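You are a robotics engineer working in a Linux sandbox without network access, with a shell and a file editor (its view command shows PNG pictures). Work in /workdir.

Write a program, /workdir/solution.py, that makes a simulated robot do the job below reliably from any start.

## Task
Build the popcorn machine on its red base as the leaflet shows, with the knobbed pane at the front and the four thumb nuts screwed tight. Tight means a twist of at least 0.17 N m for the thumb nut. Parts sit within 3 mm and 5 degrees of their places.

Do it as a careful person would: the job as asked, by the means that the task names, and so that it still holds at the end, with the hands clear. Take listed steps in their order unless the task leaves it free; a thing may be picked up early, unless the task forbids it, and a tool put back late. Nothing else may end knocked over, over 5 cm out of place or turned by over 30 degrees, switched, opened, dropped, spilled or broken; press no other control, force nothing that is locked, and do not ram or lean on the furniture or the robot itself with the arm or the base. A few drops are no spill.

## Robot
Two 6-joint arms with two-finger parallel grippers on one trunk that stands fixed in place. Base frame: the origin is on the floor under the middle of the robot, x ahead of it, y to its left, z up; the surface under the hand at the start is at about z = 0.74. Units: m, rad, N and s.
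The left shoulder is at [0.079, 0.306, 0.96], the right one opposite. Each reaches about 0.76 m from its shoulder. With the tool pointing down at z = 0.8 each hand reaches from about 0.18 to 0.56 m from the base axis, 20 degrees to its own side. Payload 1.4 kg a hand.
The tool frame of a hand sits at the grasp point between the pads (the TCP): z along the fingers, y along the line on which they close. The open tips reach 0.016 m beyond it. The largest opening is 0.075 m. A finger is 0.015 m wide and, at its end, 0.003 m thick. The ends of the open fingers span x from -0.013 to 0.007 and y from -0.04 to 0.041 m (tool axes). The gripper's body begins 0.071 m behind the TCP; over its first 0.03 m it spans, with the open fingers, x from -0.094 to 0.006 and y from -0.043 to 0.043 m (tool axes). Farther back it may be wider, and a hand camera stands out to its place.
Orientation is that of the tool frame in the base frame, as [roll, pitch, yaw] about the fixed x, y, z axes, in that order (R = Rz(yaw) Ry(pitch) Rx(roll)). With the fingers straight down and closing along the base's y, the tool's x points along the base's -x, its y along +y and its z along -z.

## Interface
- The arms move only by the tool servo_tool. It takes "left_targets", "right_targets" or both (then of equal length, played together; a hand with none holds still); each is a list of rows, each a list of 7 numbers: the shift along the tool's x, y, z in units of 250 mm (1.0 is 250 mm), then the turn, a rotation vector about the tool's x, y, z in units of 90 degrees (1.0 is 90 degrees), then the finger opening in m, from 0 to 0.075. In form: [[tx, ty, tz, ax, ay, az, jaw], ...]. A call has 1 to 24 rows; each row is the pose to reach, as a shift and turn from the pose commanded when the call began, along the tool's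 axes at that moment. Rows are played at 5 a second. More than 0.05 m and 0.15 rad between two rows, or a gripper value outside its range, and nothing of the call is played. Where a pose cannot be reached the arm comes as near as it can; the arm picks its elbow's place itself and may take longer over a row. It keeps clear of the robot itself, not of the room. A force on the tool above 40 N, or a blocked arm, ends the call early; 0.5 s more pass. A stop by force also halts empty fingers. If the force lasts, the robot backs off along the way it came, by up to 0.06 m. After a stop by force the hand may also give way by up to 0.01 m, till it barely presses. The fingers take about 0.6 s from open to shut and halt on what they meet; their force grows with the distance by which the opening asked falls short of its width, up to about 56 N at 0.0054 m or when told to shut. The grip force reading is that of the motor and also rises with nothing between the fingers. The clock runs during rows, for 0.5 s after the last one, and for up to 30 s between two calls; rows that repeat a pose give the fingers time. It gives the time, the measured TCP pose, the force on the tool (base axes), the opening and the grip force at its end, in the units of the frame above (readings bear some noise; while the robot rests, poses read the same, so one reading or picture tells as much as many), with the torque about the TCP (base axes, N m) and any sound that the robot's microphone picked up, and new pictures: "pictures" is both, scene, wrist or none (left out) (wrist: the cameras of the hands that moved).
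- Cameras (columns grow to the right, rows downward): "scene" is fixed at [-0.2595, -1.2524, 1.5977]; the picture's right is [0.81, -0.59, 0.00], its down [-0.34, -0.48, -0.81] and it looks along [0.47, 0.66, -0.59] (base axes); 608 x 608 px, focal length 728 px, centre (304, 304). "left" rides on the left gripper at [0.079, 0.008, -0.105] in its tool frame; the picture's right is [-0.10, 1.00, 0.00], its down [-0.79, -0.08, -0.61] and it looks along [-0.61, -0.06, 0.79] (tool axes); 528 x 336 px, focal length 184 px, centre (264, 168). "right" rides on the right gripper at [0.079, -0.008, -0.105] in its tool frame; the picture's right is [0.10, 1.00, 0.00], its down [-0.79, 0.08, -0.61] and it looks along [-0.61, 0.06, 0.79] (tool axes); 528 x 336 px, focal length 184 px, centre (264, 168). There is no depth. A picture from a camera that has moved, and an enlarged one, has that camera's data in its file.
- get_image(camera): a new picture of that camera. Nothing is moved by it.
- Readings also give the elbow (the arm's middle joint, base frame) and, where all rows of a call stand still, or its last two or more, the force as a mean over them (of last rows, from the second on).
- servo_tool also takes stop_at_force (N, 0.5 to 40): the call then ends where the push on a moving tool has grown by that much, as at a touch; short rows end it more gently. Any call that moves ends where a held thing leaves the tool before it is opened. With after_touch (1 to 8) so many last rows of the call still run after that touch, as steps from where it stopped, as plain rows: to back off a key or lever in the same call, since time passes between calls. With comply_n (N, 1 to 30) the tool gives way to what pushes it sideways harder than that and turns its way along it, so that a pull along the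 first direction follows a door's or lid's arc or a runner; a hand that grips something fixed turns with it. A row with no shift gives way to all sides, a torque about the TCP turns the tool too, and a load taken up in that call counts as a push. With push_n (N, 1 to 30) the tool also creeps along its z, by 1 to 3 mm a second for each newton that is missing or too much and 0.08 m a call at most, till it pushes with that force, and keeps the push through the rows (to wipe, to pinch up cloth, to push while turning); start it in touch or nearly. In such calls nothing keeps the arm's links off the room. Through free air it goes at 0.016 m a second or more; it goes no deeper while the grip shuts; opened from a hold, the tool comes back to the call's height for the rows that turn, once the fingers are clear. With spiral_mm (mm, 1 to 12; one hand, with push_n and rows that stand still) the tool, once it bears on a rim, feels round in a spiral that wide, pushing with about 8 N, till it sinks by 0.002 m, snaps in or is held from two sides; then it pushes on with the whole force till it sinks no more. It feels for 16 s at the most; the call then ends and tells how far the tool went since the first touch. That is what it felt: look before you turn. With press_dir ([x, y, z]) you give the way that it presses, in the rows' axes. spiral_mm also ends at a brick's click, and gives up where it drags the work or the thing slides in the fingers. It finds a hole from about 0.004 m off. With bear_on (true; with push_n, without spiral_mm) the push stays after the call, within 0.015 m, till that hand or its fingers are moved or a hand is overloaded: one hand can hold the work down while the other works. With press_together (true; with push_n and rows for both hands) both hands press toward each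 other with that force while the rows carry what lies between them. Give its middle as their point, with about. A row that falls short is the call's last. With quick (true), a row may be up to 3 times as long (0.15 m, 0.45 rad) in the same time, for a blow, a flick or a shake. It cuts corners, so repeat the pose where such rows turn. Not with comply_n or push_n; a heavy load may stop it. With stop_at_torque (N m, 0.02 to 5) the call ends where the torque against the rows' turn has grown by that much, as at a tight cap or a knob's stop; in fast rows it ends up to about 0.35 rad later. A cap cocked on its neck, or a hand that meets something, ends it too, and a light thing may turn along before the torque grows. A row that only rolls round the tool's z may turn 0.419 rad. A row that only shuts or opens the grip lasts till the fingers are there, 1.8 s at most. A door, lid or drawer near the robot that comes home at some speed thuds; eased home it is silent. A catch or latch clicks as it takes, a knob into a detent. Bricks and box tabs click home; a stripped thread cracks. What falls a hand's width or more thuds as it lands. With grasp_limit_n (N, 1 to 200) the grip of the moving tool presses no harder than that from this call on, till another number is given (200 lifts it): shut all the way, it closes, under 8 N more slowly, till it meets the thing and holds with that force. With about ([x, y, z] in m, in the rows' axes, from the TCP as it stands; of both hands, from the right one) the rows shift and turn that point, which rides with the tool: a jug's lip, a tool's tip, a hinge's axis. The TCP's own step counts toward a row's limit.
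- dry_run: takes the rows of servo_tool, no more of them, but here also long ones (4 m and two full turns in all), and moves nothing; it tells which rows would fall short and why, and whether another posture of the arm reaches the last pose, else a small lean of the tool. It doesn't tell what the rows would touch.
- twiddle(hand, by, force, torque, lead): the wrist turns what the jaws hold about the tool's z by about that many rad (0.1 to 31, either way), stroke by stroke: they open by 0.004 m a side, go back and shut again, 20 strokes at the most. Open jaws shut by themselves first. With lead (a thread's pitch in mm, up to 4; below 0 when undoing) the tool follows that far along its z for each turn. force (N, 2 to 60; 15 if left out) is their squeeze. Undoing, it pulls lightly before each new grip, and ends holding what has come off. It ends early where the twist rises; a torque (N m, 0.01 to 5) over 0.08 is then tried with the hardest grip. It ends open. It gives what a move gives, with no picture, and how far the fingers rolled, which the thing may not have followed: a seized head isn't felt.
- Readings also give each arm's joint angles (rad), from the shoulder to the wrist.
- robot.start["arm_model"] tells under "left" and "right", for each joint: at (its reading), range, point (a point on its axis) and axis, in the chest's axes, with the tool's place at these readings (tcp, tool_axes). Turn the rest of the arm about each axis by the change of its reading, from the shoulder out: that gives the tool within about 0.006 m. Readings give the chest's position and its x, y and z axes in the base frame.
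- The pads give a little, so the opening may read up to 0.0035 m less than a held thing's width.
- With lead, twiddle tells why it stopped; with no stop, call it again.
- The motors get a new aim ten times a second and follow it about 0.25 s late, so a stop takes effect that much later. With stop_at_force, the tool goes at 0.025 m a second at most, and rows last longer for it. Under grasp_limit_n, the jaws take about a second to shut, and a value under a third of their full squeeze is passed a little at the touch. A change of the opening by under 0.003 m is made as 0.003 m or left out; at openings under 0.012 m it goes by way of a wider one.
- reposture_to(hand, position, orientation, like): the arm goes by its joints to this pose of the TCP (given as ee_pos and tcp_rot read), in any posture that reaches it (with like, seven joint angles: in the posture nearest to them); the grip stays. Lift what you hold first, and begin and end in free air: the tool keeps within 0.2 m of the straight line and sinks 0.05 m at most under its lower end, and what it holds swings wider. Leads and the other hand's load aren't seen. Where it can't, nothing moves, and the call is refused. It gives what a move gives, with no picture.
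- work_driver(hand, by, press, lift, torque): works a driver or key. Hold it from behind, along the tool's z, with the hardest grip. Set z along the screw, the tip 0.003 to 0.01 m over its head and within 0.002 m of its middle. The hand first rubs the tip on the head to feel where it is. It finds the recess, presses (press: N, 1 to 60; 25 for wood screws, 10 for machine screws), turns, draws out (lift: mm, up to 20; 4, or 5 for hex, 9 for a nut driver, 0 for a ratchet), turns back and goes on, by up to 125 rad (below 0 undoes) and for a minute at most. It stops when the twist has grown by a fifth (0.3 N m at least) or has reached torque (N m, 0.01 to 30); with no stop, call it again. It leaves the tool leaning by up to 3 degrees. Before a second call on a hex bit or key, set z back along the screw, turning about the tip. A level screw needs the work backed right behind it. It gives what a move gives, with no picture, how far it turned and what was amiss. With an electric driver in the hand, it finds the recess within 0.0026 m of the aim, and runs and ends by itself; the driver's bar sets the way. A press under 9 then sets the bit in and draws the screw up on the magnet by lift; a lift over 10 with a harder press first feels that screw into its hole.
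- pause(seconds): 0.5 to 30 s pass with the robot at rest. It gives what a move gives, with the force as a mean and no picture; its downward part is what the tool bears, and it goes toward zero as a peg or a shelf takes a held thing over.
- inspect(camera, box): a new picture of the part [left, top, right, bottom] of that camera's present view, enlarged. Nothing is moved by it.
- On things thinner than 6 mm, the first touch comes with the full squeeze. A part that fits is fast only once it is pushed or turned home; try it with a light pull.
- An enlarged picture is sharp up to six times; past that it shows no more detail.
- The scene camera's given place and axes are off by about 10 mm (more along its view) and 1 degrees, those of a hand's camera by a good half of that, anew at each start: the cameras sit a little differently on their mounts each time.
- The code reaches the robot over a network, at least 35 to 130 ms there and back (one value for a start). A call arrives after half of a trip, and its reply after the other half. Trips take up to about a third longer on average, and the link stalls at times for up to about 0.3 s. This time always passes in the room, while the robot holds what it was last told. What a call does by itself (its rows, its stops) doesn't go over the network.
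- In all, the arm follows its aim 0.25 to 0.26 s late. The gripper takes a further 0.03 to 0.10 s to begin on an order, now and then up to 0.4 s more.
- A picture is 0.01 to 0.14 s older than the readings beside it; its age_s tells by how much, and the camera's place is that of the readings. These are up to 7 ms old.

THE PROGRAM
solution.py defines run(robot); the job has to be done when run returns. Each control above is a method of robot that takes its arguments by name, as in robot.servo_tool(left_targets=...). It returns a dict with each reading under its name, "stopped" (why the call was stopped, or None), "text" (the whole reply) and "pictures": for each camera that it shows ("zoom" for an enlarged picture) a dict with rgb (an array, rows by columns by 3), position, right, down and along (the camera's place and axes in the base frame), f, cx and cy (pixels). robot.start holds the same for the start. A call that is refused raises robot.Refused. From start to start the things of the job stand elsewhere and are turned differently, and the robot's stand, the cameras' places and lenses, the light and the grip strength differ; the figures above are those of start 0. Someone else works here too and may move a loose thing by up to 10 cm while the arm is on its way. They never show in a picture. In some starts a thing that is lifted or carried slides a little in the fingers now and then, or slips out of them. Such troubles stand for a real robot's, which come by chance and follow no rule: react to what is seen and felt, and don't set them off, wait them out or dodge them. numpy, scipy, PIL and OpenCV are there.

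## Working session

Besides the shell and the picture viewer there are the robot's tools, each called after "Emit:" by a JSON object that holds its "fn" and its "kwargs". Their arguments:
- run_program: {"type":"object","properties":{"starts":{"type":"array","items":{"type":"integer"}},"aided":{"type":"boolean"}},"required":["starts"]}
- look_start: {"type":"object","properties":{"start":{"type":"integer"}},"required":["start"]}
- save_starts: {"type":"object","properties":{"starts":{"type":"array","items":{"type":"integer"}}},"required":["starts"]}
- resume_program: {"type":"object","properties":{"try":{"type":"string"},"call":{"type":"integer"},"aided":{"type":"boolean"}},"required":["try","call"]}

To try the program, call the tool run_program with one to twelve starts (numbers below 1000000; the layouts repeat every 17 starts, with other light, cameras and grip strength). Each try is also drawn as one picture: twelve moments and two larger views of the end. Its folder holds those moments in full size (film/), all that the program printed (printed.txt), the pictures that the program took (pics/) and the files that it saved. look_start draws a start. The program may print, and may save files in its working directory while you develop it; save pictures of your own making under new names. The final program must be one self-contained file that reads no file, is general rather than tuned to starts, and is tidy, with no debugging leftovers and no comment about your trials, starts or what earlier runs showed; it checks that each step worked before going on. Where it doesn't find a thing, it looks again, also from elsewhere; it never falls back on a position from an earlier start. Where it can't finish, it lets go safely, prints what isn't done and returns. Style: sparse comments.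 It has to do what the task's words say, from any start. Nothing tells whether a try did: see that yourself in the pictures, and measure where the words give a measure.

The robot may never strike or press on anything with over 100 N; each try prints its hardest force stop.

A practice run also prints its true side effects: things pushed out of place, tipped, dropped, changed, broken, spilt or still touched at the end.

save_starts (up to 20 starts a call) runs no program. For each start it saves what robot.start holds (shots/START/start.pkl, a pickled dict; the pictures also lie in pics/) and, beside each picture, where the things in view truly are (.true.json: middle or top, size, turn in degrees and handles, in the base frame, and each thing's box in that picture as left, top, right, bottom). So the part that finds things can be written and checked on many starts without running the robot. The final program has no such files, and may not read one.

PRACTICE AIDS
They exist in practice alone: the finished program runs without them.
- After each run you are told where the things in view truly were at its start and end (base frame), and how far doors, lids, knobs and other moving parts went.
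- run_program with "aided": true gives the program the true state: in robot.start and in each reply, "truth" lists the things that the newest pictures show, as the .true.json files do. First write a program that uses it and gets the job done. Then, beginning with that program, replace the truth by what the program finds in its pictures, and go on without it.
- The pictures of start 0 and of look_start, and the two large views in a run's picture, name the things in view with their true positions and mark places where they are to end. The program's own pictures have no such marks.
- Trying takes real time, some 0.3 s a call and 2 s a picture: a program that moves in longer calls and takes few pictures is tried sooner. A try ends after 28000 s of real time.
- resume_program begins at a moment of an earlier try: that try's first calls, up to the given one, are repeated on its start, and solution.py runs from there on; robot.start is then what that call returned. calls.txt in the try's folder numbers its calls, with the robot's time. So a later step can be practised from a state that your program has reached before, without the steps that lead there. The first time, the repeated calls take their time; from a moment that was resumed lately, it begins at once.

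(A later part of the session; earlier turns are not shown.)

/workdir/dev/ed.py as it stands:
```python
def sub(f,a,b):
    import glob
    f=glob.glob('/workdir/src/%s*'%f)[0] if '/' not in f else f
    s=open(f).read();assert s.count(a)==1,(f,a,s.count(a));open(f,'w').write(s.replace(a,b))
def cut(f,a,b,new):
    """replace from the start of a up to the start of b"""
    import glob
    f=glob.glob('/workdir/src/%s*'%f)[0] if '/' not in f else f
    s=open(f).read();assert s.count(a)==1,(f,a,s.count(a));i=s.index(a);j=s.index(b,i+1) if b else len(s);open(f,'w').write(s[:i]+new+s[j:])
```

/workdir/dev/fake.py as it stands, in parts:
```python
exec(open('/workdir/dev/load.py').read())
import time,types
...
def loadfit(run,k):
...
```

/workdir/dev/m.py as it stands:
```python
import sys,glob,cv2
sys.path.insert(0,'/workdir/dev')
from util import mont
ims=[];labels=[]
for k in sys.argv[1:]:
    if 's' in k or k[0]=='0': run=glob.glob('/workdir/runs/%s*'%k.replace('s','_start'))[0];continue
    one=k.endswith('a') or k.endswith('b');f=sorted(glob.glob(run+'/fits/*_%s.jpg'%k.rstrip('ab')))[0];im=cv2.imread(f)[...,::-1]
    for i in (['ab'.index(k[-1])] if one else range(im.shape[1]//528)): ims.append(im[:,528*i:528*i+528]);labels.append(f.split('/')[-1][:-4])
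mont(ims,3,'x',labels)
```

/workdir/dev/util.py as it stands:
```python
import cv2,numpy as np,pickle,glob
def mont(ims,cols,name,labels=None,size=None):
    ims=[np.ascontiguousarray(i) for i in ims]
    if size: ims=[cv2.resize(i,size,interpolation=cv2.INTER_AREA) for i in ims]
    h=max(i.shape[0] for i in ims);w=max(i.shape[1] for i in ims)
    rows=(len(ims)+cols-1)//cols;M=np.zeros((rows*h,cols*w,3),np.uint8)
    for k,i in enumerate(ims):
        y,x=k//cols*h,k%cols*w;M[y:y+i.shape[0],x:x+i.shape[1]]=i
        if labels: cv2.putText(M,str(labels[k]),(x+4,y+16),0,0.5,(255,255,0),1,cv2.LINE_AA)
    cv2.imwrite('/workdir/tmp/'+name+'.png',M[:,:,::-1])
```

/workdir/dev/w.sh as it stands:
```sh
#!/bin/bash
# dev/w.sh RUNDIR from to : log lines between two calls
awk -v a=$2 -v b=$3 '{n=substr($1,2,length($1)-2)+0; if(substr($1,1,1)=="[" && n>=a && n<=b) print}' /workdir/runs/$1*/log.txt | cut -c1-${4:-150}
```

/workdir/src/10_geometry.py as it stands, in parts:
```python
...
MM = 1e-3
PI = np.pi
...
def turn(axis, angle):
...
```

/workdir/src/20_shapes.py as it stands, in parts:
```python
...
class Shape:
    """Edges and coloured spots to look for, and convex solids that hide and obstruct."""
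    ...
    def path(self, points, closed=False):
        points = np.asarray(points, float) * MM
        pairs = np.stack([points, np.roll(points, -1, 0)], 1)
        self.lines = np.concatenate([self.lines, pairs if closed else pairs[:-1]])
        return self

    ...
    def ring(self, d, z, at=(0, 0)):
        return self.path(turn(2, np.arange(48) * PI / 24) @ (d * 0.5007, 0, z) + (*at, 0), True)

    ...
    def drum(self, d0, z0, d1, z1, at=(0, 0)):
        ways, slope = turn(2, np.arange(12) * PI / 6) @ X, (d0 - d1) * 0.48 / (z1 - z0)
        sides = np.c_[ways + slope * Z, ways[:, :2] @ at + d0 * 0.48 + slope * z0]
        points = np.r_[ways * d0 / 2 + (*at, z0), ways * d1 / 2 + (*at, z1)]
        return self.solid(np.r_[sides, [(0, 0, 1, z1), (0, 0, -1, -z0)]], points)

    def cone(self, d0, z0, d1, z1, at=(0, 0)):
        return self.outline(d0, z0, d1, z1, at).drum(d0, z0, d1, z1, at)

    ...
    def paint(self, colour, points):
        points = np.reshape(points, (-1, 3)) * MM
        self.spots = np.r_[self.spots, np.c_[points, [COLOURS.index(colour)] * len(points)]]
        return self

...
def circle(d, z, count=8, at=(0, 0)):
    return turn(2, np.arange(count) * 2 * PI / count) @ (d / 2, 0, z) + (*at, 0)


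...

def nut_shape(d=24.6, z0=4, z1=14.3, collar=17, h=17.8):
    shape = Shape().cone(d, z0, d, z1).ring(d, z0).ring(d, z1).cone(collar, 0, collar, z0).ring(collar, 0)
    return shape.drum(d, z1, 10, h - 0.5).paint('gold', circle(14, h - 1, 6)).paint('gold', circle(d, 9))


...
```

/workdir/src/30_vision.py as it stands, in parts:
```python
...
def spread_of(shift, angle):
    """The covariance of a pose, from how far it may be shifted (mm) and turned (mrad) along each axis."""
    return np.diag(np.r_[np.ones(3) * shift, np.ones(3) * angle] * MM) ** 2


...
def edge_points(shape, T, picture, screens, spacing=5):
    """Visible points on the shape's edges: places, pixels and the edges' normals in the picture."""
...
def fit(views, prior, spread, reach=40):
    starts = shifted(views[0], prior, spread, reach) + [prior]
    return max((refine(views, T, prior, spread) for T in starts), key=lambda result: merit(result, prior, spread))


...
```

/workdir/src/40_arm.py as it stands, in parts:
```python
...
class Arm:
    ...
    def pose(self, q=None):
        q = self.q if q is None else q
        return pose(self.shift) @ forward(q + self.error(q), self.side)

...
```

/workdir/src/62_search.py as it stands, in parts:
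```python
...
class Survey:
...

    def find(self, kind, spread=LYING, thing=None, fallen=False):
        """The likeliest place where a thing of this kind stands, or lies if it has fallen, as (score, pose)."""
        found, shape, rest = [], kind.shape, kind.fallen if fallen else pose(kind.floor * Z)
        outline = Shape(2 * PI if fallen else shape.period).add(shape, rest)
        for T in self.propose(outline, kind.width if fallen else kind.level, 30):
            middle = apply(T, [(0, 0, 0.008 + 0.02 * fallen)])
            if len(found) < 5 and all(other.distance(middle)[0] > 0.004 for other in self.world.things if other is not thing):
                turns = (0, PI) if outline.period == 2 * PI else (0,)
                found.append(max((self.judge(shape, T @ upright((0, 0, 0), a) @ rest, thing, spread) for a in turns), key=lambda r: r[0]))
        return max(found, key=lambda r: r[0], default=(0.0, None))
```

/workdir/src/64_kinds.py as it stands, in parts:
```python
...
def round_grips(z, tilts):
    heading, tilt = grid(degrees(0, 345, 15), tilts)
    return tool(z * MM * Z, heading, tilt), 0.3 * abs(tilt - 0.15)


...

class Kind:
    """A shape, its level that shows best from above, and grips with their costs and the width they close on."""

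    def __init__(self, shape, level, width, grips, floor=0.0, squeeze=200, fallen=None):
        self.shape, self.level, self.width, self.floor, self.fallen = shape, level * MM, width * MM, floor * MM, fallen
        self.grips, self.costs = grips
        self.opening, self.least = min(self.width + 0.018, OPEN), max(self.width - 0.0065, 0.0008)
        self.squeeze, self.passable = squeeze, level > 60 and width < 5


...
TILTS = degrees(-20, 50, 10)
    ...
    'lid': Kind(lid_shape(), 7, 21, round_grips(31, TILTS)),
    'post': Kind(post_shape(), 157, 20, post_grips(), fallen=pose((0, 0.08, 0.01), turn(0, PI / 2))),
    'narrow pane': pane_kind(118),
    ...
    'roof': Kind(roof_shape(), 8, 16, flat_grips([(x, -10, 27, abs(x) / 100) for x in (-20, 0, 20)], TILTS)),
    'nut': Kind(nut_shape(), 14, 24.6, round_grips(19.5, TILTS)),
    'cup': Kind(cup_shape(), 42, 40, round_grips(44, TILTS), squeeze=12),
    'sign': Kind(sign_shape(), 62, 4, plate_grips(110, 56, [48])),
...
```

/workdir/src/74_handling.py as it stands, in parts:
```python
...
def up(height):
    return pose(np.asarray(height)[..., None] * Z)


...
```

```bash
cd /workdir && grep -h "PROBE\|nut turned\|\] turns" runs/033*/log.txt | cut -c1-46 | sed 's/^\[[0-9]*\] *//' | paste -s -d' ' | sed 's/PROBE/\nPROBE/g' | cut -c1-130; dev/w.sh 033_start15 1985 2023 125 | grep -v "view\|CHECK\|leans\|fit \|sight"; dev/w.sh 033_start12 2485 2503 110; dev/w.sh 033_start12 2823 2915 110 | grep -v "leans\|roof\|frame" | head -50
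```

```text
PROBE [-0.6  0.2  6.7] [ 1.9  1.2 -0. nut turned [-0.9 -0.2  5.7] [-0.01, - turns 6.208333333333333 True 
PROBE [-1.2 -0.6  6.3] [ 1.8  2.6 -0. nut turned [ 0.7 -1.2  5.6] [0.06, 0. turns 6.104166666666668 True 
PROBE [ 0.  -0.6  7.2] [0.1 0.4 0. ] nut turned [-1.2 -0.6  6.5] [-0.05, 0 turns 6.395833333333335 True 
PROBE [-0.5 -0.6  7. ] [-0.   0.5 -0. nut turned [-2.7 -0.3  6.6] [0.02, -0 turns 6.166666666666667 True 
PROBE [-0.2 -0.   7. ] [-2.3  0.5 -0. nut turned [-3.   0.2  6.2] [0.0, 0.0 turns 6.291666666666666 True 
PROBE [-0.3  0.7  7.2] [-1.3  1.1  0. nut turned [-1.5  2.3  7. ] [-0.07, - turns 6.145833333333334 True 
PROBE [-16.3   5.4  -0.7] [ 0.6  0.   nut turned [-23.2  21.5  -0. ] [0.06, 
PROBE [ 2.  -0.3  8.7] [ 0.8  0.1 -0. nut turned [0.7 1.5 9. ] [0.03, 0.0,  
PROBE [0.2 0.3 7.2] [-1.1  0.6  0.4] nut turned [-1.2  1.4  6.9] [-0.07, - turns 6.208333333333334 True 
PROBE [-0.6  0.5  6.9] [ 0.3 -0.8 -0.3 nut turned [1.3 0.1 5.9] [-0.06, 0.0,  turns 6.166666666666668 True 
PROBE [-0.4  0.4  7. ] [-0.8  1.2 -0. nut turned [-1.4  0.9  5.8] [-0.03, - turns 6.187500000000001 True 
PROBE [2.2 0.9 9.2] [-2.  -0.   0.2] nut turned [-3.  -0.9  8.5] [0.03, -0 turns 7.8125 False turns 10.583333333333337 False 
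PROBE [ 0.1 -0.   6.9] [-1.1 -0.2 -0. nut turned [-1.6 -1.5  4.7] [0.02, -0 turns 6.062500000000002 True 
PROBE [-0.1 -0.6  6.7] [-0.9  1.9 -0. nut turned [-0.8  1.7  5.9] [-0.01, - turns 6.104166666666667 True 
PROBE [0.4 0.4 8.6] [-1.2  0.7 -0. ] nut turned [-3.  -2.   8.1] [0.03, -0 turns 6.125000000000001 True 
PROBE [0.  1.3 7. ] [-0.8 -0.6 -0.2] nut turned [ 0.2 -0.9  6.3] [0.03, 0. turns 6.145833333333334 True 
PROBE [-0.9 -0.   7.2] [0.2 0.7 0.3] nut turned [-0.6 -2.9  7.1] [0.08, 0. turns 6.062500000000001 True 
PROBE [0.1 0.3 6.9] [-0.4 -0.8 -1.2] nut turned [ 0.3 -3.2  4.6] [0.08, -0 turns 6.354166666666668 True 
PROBE [-0.7  0.1  6.9] [-1.   0.  -0. nut turned [ 0.5 -1.7  5.8] [-0.05, 0 turns 6.229166666666667 True 
PROBE [-0.4  0.1  6.8] [ 0.5 -0.8 -0.5 nut turned [ 0.7 -2.2  5.5] [0.03, -0. turns 6.125 True 
PROBE [-0.4  0.   6.8] [ 0.3  0.1 -0.3 nut turned [2.1 0.6 5.5] [0.06, 0.0, 0 turns 6.208333333333334 True 
PROBE [ 0.2 -0.6  6.8] [-0.7 -0.2 -0. nut turned [-0.2 -2.5  5.8] [0.11, 0. turns 6.354166666666668 True 
PROBE [-0.1 -0.2  6.8] [-0.7  0.3 -0. nut turned [ 0.9 -0.9  5.7] [-0.05, 0 turns 6.187500000000001 True 
PROBE [1.  1.1 8.3] [ 1.1 -0.5 -0.6] nut turned [ 1.6 -1.3  7.3] [0.01, 0. turns 6.145833333333333 True 
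PROBE [0.1 0.7 6.9] [ 1.  -0.7 -0.6] nut turned [-0.4 -3.1  5.8] [0.12, -0 turns 6.124999999999999 True 
PROBE [-0.3 -0.4  6.9] [ 0.5 -1.1 -0. nut turned [-2.5 -2.6  5.6] [0.04, -0 turns 6.166666666666667 True 
PROBE [-0.3 -0.2  6.9] [ 0.2 -0.2 -0. nut turned [-2.2 -1.9  5.7] [0.12, -0 turns 6.229166666666668 True 
PROBE [-0.2  0.2  7.5] [ 0.3 -1.7 -0. nut turned [ 1.3 -3.1  6.1] [-0.03, 0 turns 6.1875 True 
PROBE [-0.1  2.5  8.1] [-1.2 -1.9 -1. nut turned [-0.7  0.   5.5] [0.04, -0 turns 6.187500000000001 True 
PROBE [-0.4 -0.1  7. ] [-0.7 -0.7  0. nut turned [-2.2 -1.2  6.6] [0.02, -0 turns 6.229166666666667 True 
PROBE [ 0.1 -0.2  6.7] [-0.8 -0.1 -0. nut turned [-1.6 -2.   5.6] [-0.02, - turns 6.291666666666668 True
[1993] hover [ 1.6  0.7 -1.9  1.9  4.3  0. ]
[1998] hover [ 0.5  1.3  1.1 10.6  1.6  0. ]
[2003] hover [ 0.5 -0.2  0.3 -0.9 -7.3  0. ]
[2004]   settle 3 0.9 [ 0.7  1.4 -0.9  0.9  2.5  4.6] [ 0.8  0.2 -2.8]
[2005]   settle 4 1.0 [  1.5  -0.1  -1.2 -10.4   7.3  -1.5] [ 0.  -0.1 -3.4]
[2006]   settle 5 0.8 [-0.5 -1.5 -1.  -9.4  6.3  3.3] [ 0.1 -0.2 -3.5]
[2007]   settle 6 0.8 [ 1.3 -0.  -1.  -9.3  6.3 -5.9] [ 0.1 -0.1 -3.9]
[2008]   settle 7 1.0 [-0.  -0.6 -1.  -3.7  3.8  2.4] [ 0.1  0.1 -3.7]
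[2017] hover [ 0.3 -1.2 -4.7 -0.8 -6.8 -0. ]
[2023] hover [ 0.4 -1.4 -4.4 -3.  -1.   0. ]
[2485] CHECKPOINT trouble_2485 time 3880
[2485] TROUBLE the nut is not where it was persist>install>fetch>pick>pick>reach>line>steer>send>send:746
[2488] view left 0.25 0.14 0.0 0.0
[2491]    fit 2491_954 nut/l 0.00 0.07 [-15.7 -12.9   1.3  13.6  -1.7  20.8]
[2492] view right 0.26 0.29 0.0 0.0
[2495]    fit 2495_955 nut/r 0.00 0.00 [  -8.1  -10.1   -4.6   10.3    2.8 -245.8]
[2496] refind nut 0.53 [  1.8 -33.2  -6.9  -6.6  -3.1 576.7]
[2496] strokes [ 7  7 24 24 24 24 23 12]
[2496] direct nut 0.95
[2500]    fit 2500_956 nut/r 0.65 0.88 [-3.9 -0.1  4.4  2.3  2.4  9.9]
[2823] CHECKPOINT trouble_2823 time 4410
[2823] TROUBLE the nut is not where it was persist>install>fetch>relay>set_down>travel>glide>send>send:746
[2826] view right 0.26 -0.1 0.0 0.0
[2829]    fit 2829_1159 nut/r 0.00 0.00 [  -0.7   12.6    3.7   -6.8   11.7 -139.1]
[2830] view left 0.25 0.51 0.0 0.0
[2834]    fit 2834_1160 nut/l 0.00 0.00 [ -8.   19.   -2.6   7.1  -7.5 243.5]
[2836] refind nut 0.52 [  63.4  -71.3    0.3   -0.2   -0.1 -247.2]
[2836] strokes [ 7  7 24 24 24 24 23 12]
[2836] direct nut 2.14
[2841]    fit 2841_1161 nut/r 0.76 0.90 [-0.7  2.6  1.5 -0.1 -0.4 -0.3]
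[2844]    fit 2844_1162 nut/r 0.81 0.91 [-0.1  0.9  0.  -0.1  0.  -0.1]
[2846] gap nut 23.6
[2849]    fit 2849_1163 nut/r 0.87 0.99 [-0.1  0.1 -0.1 -1.2 -3.5 -0.1]
[2851] view left 0.33 0.98 0.0 0.0
[2854]    fit 2854_1164 nut/r 0.85 0.80 [-0.  -0.1  0.1  2.2  0.1  0. ]
[2858]    fit 2858_1165 nut/r 0.76 0.80 [-0.   0.2 -0.   1.5 -0.3  0.2]
[2860]    fit 2860_1168 nut/l 0.00 1.00 [ -1.1   4.4  -0.5 345.5 151.1   0.7]
[2860]    sight [ 0.   0.2 -0.4 -0.4  2.4  0.7] [-0.   0.  -0.1 -0.4  0.3  0.1] [-0.7  1.1  0.2 -2.  -2.5 -2.2
[2860] hover [ 0.2 -0.1  1.6  5.   1.4  0. ]
[2863]    fit 2863_1171 nut/r 0.82 0.80 [ 0.2 -0.4  0.4  2.6  0.7 -0. ]
[2865]    fit 2865_1174 nut/l 0.43 0.88 [ -0.2   6.9   0.5   5.1  -4.7 -29.8]
[2865]    sight [ 0.4  0.1 -0.   0.8 -0.5  0.5] [-0.3  0.8 -1.1 10.2  5.3  0.5] [-0.8  0.5 -0.2 -3.5 -2.4 -5.1
[2865] hover [-0.7  0.1  0.   4.  13.3  0. ]
[2866]   settle 3 0.5 [ 0.6  0.8 -0.5  4.6  4.  -0.8] [ 0.7 -1.  -1.9]
[2867]   settle 4 1.9 [ 2.  -0.  -2.  -0.2  2.5 -1.8] [ 0.3 -0.4 -1.9]
[2869]    fit 2869_1177 nut/r 0.84 0.79 [ 0.  -0.1  1.1 -7.2 -3.3  0.1]
[2871]    fit 2871_1180 nut/l 0.00 0.99 [ -1.1   6.5  -5.3 417.5 179.8  -2.6]
[2871]    sight [-0.2 -0.  -0.5 -0.6  0.5 -0.5] [ 0.3 -0.8  1.1 -6.9 -4.   0.8] [-0.4  1.   0.7 -1.2 -3.3 -2.7
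[2871]   PROBE [ 2.  -0.3  8.7] [ 0.8  0.1 -0. ]
[2875]   nut turned [0.7 1.5 9. ] [0.03, 0.0, 0.06]
[2882]   stroke 0 24 0.08 23.8 [-3.7  1.9 -0.3  6.9 22.6  9.5]
[2888] CHECKPOINT trouble_2888 time 4547
[2888] TROUBLE the nut is not where it was persist>install>tighten>pinch:2045
[2892] view right 0.26 0.75 0.0 0.0
[2895]    fit 2895_1183 nut/r 0.59 0.60 [ -1.6 -20.7  -5.1  -0.6   6.1 172.3]
[2902] CHECKPOINT trouble_2902 time 4578
[2902] TROUBLE the nut is not where it was persist>install>tighten>pinch:2045
[2905] view right 0.27 0.71 0.0 0.0
[2908]    fit 2908_1184 nut/r 0.64 0.59 [ 0.2  3.8 -0.9 -1.5 -0.5  7.4]
[2915] CHECKPOINT trouble_2915 time 4604
[2915] TROUBLE the nut is not where it was persist>install>tighten>pinch:2045
[2915] GAVE UP 16 the nut is not where it was
```

```bash
cd /workdir && sed -n 1,112p src/20_shapes.py; python dev/m.py 033s12 954 955 956 957 1159 1161
```

```text
# ---------------------------------------------------------------- shapes (sizes in mm)

class Shape:
    """Edges and coloured spots to look for, and convex solids that hide and obstruct."""

    def __init__(self, period=0.0):
        self.period = period
        self.lines = np.zeros((0, 2, 3))
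        self.cones = np.zeros((0, 6))
        self.spots = np.zeros((0, 4))
        self.solids = np.zeros((0, 14, 4))
        self.opaque = np.zeros(0, bool)
        self.hull = np.zeros((0, 3))

    def path(self, points, closed=False):
        points = np.asarray(points, float) * MM
        pairs = np.stack([points, np.roll(points, -1, 0)], 1)
        self.lines = np.concatenate([self.lines, pairs if closed else pairs[:-1]])
        return self

    def rect(self, a, b, z, at=(0, 0)):
        return self.path(np.c_[CORNERS * (a / 2, b / 2) + at, [z] * 4], True)

    def ring(self, d, z, at=(0, 0)):
        return self.path(turn(2, np.arange(48) * PI / 24) @ (d * 0.5007, 0, z) + (*at, 0), True)

    def solid(self, planes, points, opaque=True):
        planes = np.resize(np.asarray(planes, float), (14, 4)) * (1, 1, 1, MM)
        self.solids = np.concatenate([self.solids, [planes / norm(planes[:, :3], axis=1, keepdims=True)]])
        self.opaque = np.append(self.opaque, opaque)
        self.hull = np.concatenate([self.hull, np.asarray(points) * MM])
        return self

    def block(self, a, b, z0, z1, at=(0, 0), opaque=True):
        low, high = np.array([at[0] - a / 2, at[1] - b / 2, z0]), np.array([at[0] + a / 2, at[1] + b / 2, z1])
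        points = grid(*(np.linspace(l, h, 2 + int((h - l) / 25)) for l, h in zip(low, high))).T
        return self.solid(np.r_[np.c_[np.eye(3), high], np.c_[-np.eye(3), -low]], points, opaque)

    def box(self, a, b, z0, z1, at=(0, 0)):
        for x, y in CORNERS * (a / 2, b / 2) + at:
            self.path([(x, y, z0), (x, y, z1)])
        return self.block(a, b, z0, z1, at).rect(a, b, z0, at).rect(a, b, z1, at)

    def outline(self, d0, z0, d1, z1, at=(0, 0)):
        self.cones = np.r_[self.cones, [np.array([*at, d0 / 2, z0, d1 / 2, z1]) * MM]]
        return self

    def drum(self, d0, z0, d1, z1, at=(0, 0)):
        ways, slope = turn(2, np.arange(12) * PI / 6) @ X, (d0 - d1) * 0.48 / (z1 - z0)
        sides = np.c_[ways + slope * Z, ways[:, :2] @ at + d0 * 0.48 + slope * z0]
        points = np.r_[ways * d0 / 2 + (*at, z0), ways * d1 / 2 + (*at, z1)]
        return self.solid(np.r_[sides, [(0, 0, 1, z1), (0, 0, -1, -z0)]], points)

    def cone(self, d0, z0, d1, z1, at=(0, 0)):
        return self.outline(d0, z0, d1, z1, at).drum(d0, z0, d1, z1, at)

    def tube(self, d, wall, z0, z1):
        stave = Shape().block(wall * 0.5, (d - wall) * 0.2, z0, z1 - 0.3, (d / 2 - wall * 0.62, 0))
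        for k in range(16):
            self.add(stave, upright((0, 0, 0), k * PI / 8))
        return self

    def paint(self, colour, points):
        points = np.reshape(points, (-1, 3)) * MM
        self.spots = np.r_[self.spots, np.c_[points, [COLOURS.index(colour)] * len(points)]]
        return self

    def add(self, other, T=np.eye(4), edges=True):
        normals = other.solids[..., :3] @ T[:3, :3].T
        solids = np.concatenate([normals, other.solids[..., 3:] + normals @ T[:3, 3:]], -1)
        self.solids, self.opaque = np.r_[self.solids, solids], np.r_[self.opaque, other.opaque]
        self.hull = np.r_[self.hull, apply(T, other.hull)]
        if edges:
            cones = other.cones + np.array([0, 0, 0, 1, 0, 1]) * T[2, 3]
            cones[:, :2] = cones[:, :2] @ T[:2, :2].T + T[:2, 3]
            self.cones, self.lines = np.r_[self.cones, cones], np.r_[self.lines, apply(T, other.lines)]
            self.spots = np.r_[self.spots, np.c_[apply(T, other.spots[:, :3]), other.spots[:, 3]]]
        return self

    def segments(self, eye):
        x, y, r0, z0, r1, z1 = self.cones.T
        ratio = (r0 + (r1 - r0) * (eye[2] - z0) / (z1 - z0)) / np.hypot(eye[0] - x, eye[1] - y)
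        out = [self.lines]
        for way in (-1, 1):
            a = np.arctan2(eye[1] - y, eye[0] - x) + way * np.arccos(np.clip(ratio, -1, 1))
            ends = [np.c_[x + r * np.cos(a), y + r * np.sin(a), z] for r, z in ((r0, z0), (r1, z1))]
            out.append(np.stack([ends[0], np.where(abs(ratio)[:, None] < 1, ends[1], ends[0])], 1))
        return np.concatenate(out)

    def hides(self, points, eye, grow):
        solids = self.solids[self.opaque]
        room = solids[..., 3:] + grow - solids[..., :3] @ points.T
        rate = solids[..., :3] @ (eye - points).T
        reach = room / np.where(abs(rate) < 1e-9, 1e-9, rate)
        enter, leave = np.where(rate <= -1e-9, reach, 0).max(1), np.where(rate > -1e-9, reach, 1).min(1)
        return (np.maximum(enter, 0) < np.minimum(leave, 1)).any(0)

    def distance(self, points):
        return (self.solids[..., :3] @ points.T - self.solids[..., 3:]).max(1).min(0)


COLOURS = ('red', 'gold', 'black', 'cream', 'steel')
SOCKETS = CORNERS * (80, 65)
BASE_TOP = 0.05
CAMERA = 29


def circle(d, z, count=8, at=(0, 0)):
    return turn(2, np.arange(count) * 2 * PI / count) @ (d / 2, 0, z) + (*at, 0)


def base_shape(a=196, b=166, socket=20.4, ra=130.3, rb=100.3, top=54.5, boss=21.7, z1=12.3, z2=19.5, d3=12, pin=7.8, la=170.9, l0=40, l1=5.1):
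```

View /workdir/tmp/x.png

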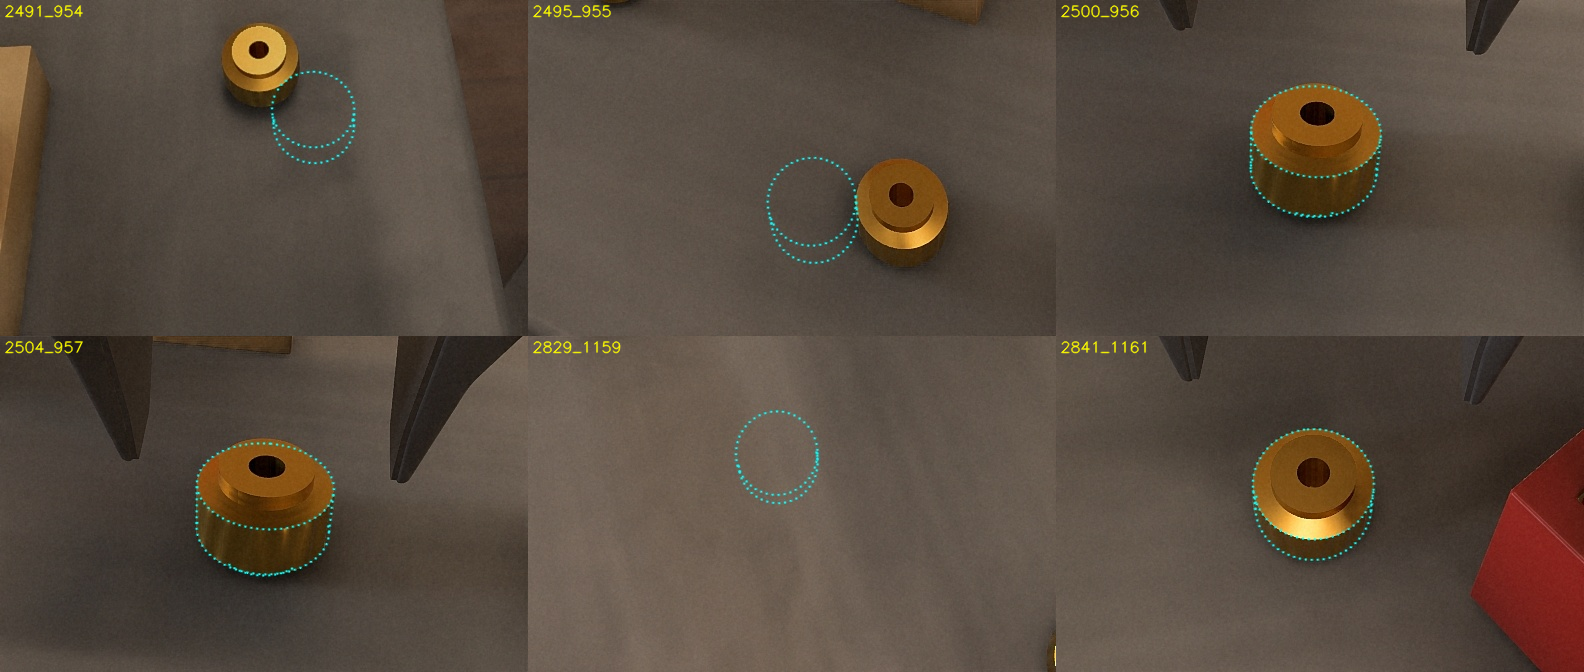

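```bash
cd /workdir && cat > dev/t60.py <<'P'
import sys;sys.path.insert(0,'/workdir/dev')
from fake import *
from util import mont
def nut(d=24.6,z0=4,z1=14.3,collar=17,h=17.8,hole=6.4):
    shape = Shape().cone(d, z0, d, z1).ring(d, z0).ring(d, z1).cone(collar, 0, collar, z0).ring(collar, 0).ring(hole,0)
    return shape.drum(d, z1, 10, h - 0.5).paint('gold', circle(14, h - 1, 6)).paint('gold', circle(d, 9)).paint('gold',circle(12,0,6))
FL=up(.0092)@pose((0,0,0),turn(0,PI))@up(-.0092)
data=[loadfit('033_start12',k) for k in (956,957,1161,1162,1163,996)]
def run(**kw):
    s=nut(**kw);out=[]
    for name,T,prior,score,views in data:
        v=[(s,p,sc) for _,p,sc in views];out.append(fit(v,T@FL,spread_of(3,20),15))
    return out
for kw in [{},dict(collar=16),dict(collar=16.5),dict(collar=17.5),dict(hole=6),dict(hole=6.8),dict(z0=3.5,z1=13.8),dict(z0=4.5,z1=14.8),dict(z0=5,z1=15.3),dict(z0=5.5,z1=15.8),dict(z0=5,z1=14.8)]:
    r=run(**kw);print(kw,np.round([x[1] for x in r],2),round(np.mean([x[1] for x in r]),3))
ims=[]
for (name,T,prior,score,views),r in zip(data,run()):
    _,p,sc=views[-1];im=p.rgb.copy()
    for u,v in edge_points(nut(),r[0],p,sc,6)[1]: cv2.circle(im,(int(u*16),int(v*16)),9,(0,255,255),-1,cv2.LINE_AA,4)
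    ims.append(im[::-1,::-1])
mont(ims,3,'x')
P
python dev/t60.py
```

```text
{} [0.72 0.7  0.72 0.75 0.84 0.76] 0.745
{'collar': 16} [0.53 0.5  0.56 0.59 0.58 0.49] 0.543
{'collar': 16.5} [0.59 0.57 0.58 0.61 0.63 0.6 ] 0.595
{'collar': 17.5} [0.71 0.69 0.69 0.71 0.76 0.78] 0.726
{'hole': 6} [0.69 0.67 0.67 0.7  0.78 0.74] 0.708
{'hole': 6.8} [0.69 0.68 0.69 0.72 0.78 0.73] 0.718
{'z0': 3.5, 'z1': 13.8} [0.65 0.64 0.66 0.66 0.73 0.72] 0.676
{'z0': 4.5, 'z1': 14.8} [0.52 0.49 0.66 0.64 0.68 0.58] 0.595
{'z0': 5, 'z1': 15.3} [0.36 0.37 0.57 0.5  0.51 0.49] 0.469
{'z0': 5.5, 'z1': 15.8} [0.33 0.42 0.49 0.53 0.47 0.41] 0.44
{'z0': 5, 'z1': 14.8} [0.43 0.44 0.54 0.55 0.59 0.56] 0.521
```

View /workdir/tmp/x.png

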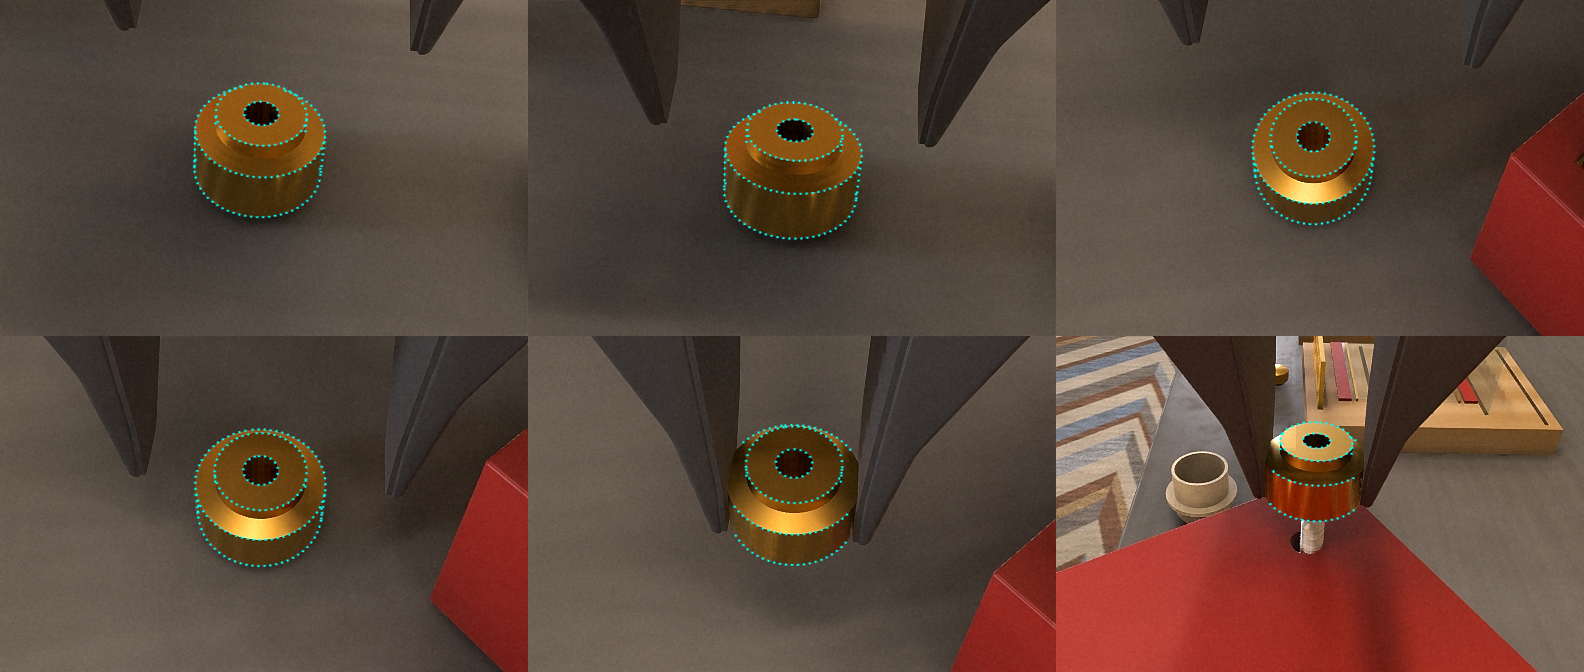

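```bash
cd /workdir && cp -r src src_bak9 && cat dev/ed.py && grep -n "fallen\|\.find(" src/*.py | cut -c1-170 && python - <<'P'
import sys;sys.path.insert(0,'dev')
from ed import *
sub('20','''def nut_shape(d=24.6, z0=4, z1=14.3, collar=17, h=17.8):
    shape = Shape().cone(d, z0, d, z1).ring(d, z0).ring(d, z1).cone(collar, 0, collar, z0).ring(collar, 0)
''','''def nut_shape(d=24.6, z0=4, z1=14.3, collar=17.1, hole=6.4, h=17.8):
    shape = Shape().cone(d, z0, d, z1).ring(d, z0).ring(d, z1).cone(collar, 0, collar, z0).ring(collar, 0).ring(hole, 0)
    shape.paint('gold', circle(12, 0, 6))
''')
sub('64','''    """A shape, its level that shows best from above, and grips with their costs and the width they close on."""

    def __init__(self, shape, level, width, grips, floor=0.0, squeeze=200, fallen=None):
        self.shape, self.level, self.width, self.floor, self.fallen = shape, level * MM, width * MM, floor * MM, fallen
''','''    """A shape, its level that shows best from above, grips with their costs and the width they close on, and how it may fall."""

    def __init__(self, shape, level, width, grips, floor=0.0, squeeze=200, falls=()):
        self.shape, self.level, self.width, self.floor = shape, level * MM, width * MM, floor * MM
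        self.falls = [toppled(shape, np.radians(tilt)) for tilt in falls]
''')
sub('64','''class Kind:''','''def toppled(shape, tilt):
    """The pose of a shape that has tipped by this angle and rests over the origin."""
    hull = shape.hull @ turn(0, tilt).T
    return pose(-np.r_[(hull.min(0) + hull.max(0))[:2] / 2, hull[:, 2].min()], turn(0, tilt))


class Kind:''')
sub('64','fallen=pose((0, 0.08, 0.01), turn(0, PI / 2))),','falls=[90]),')
sub('64','round_grips(19.5, TILTS)),','round_grips(19.5, TILTS), falls=[90, 180]),')
sub('64','squeeze=12),','squeeze=12, falls=[67, 107]),')
cut('62','    def find(self, kind','key=lambda r: r[0], default=(0.0, None))\n','')
P
tail -5 src/62_search.py
```

```text
def sub(f,a,b):
    import glob
    f=glob.glob('/workdir/src/%s*'%f)[0] if '/' not in f else f
    s=open(f).read();assert s.count(a)==1,(f,a,s.count(a));open(f,'w').write(s.replace(a,b))
def cut(f,a,b,new):
    """replace from the start of a up to the start of b"""
    import glob
    f=glob.glob('/workdir/src/%s*'%f)[0] if '/' not in f else f
    s=open(f).read();assert s.count(a)==1,(f,a,s.count(a));i=s.index(a);j=s.index(b,i+1) if b else len(s);open(f,'w').write(s[:i]+new+s[j:])
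src/62_search.py:81:    def find(self, kind, spread=LYING, thing=None, fallen=False):
src/62_search.py:82:        """The likeliest place where a thing of this kind stands, or lies if it has fallen, as (score, pose)."""
src/62_search.py:83:        found, shape, rest = [], kind.shape, kind.fallen if fallen else pose(kind.floor * Z)
src/62_search.py:84:        outline = Shape(2 * PI if fallen else shape.period).add(shape, rest)
src/62_search.py:85:        for T in self.propose(outline, kind.width if fallen else kind.level, 30):
src/62_search.py:86:            middle = apply(T, [(0, 0, 0.008 + 0.02 * fallen)])
src/64_kinds.py:30:    def __init__(self, shape, level, width, grips, floor=0.0, squeeze=200, fallen=None):
src/64_kinds.py:31:        self.shape, self.level, self.width, self.floor, self.fallen = shape, level * MM, width * MM, floor * MM, fallen
src/64_kinds.py:72:    'post': Kind(post_shape(), 157, 20, post_grips(), fallen=pose((0, 0.08, 0.01), turn(0, PI / 2))),
src/70_scene.py:120:                T = Survey(self, [p for p in pictures if p.arm is self.right]).find(KINDS['base'], ROUGH)[1]
src/70_scene.py:139:            score, T = survey.find(Kind(whole, level / MM, 0, (None, None)))
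src/70_scene.py:147:            score, T = survey.find(KINDS[name])
src/76_moving.py:62:                if not plan and thing.lies() and kind.fallen is not None:
src/76_moving.py:63:                    plan = self.plan_relay(thing, np.where((kind.costs > 1) & (kind.grips[:, 2, 2] < -0.45), 0, np.inf), rest=kind.fallen)
src/80_job.py:105:            score, T = survey.find(thing.kind, thing=thing)
src/80_job.py:106:            if thing.kind.fallen is not None:
src/80_job.py:107:                score, T = max((score, T), survey.find(thing.kind, TUMBLED, thing, True), key=lambda found: found[0])
        return score, max(results, key=lambda r: r[0] * r[1])[2]

key=lambda r: r[0], default=(0.0, None))
```

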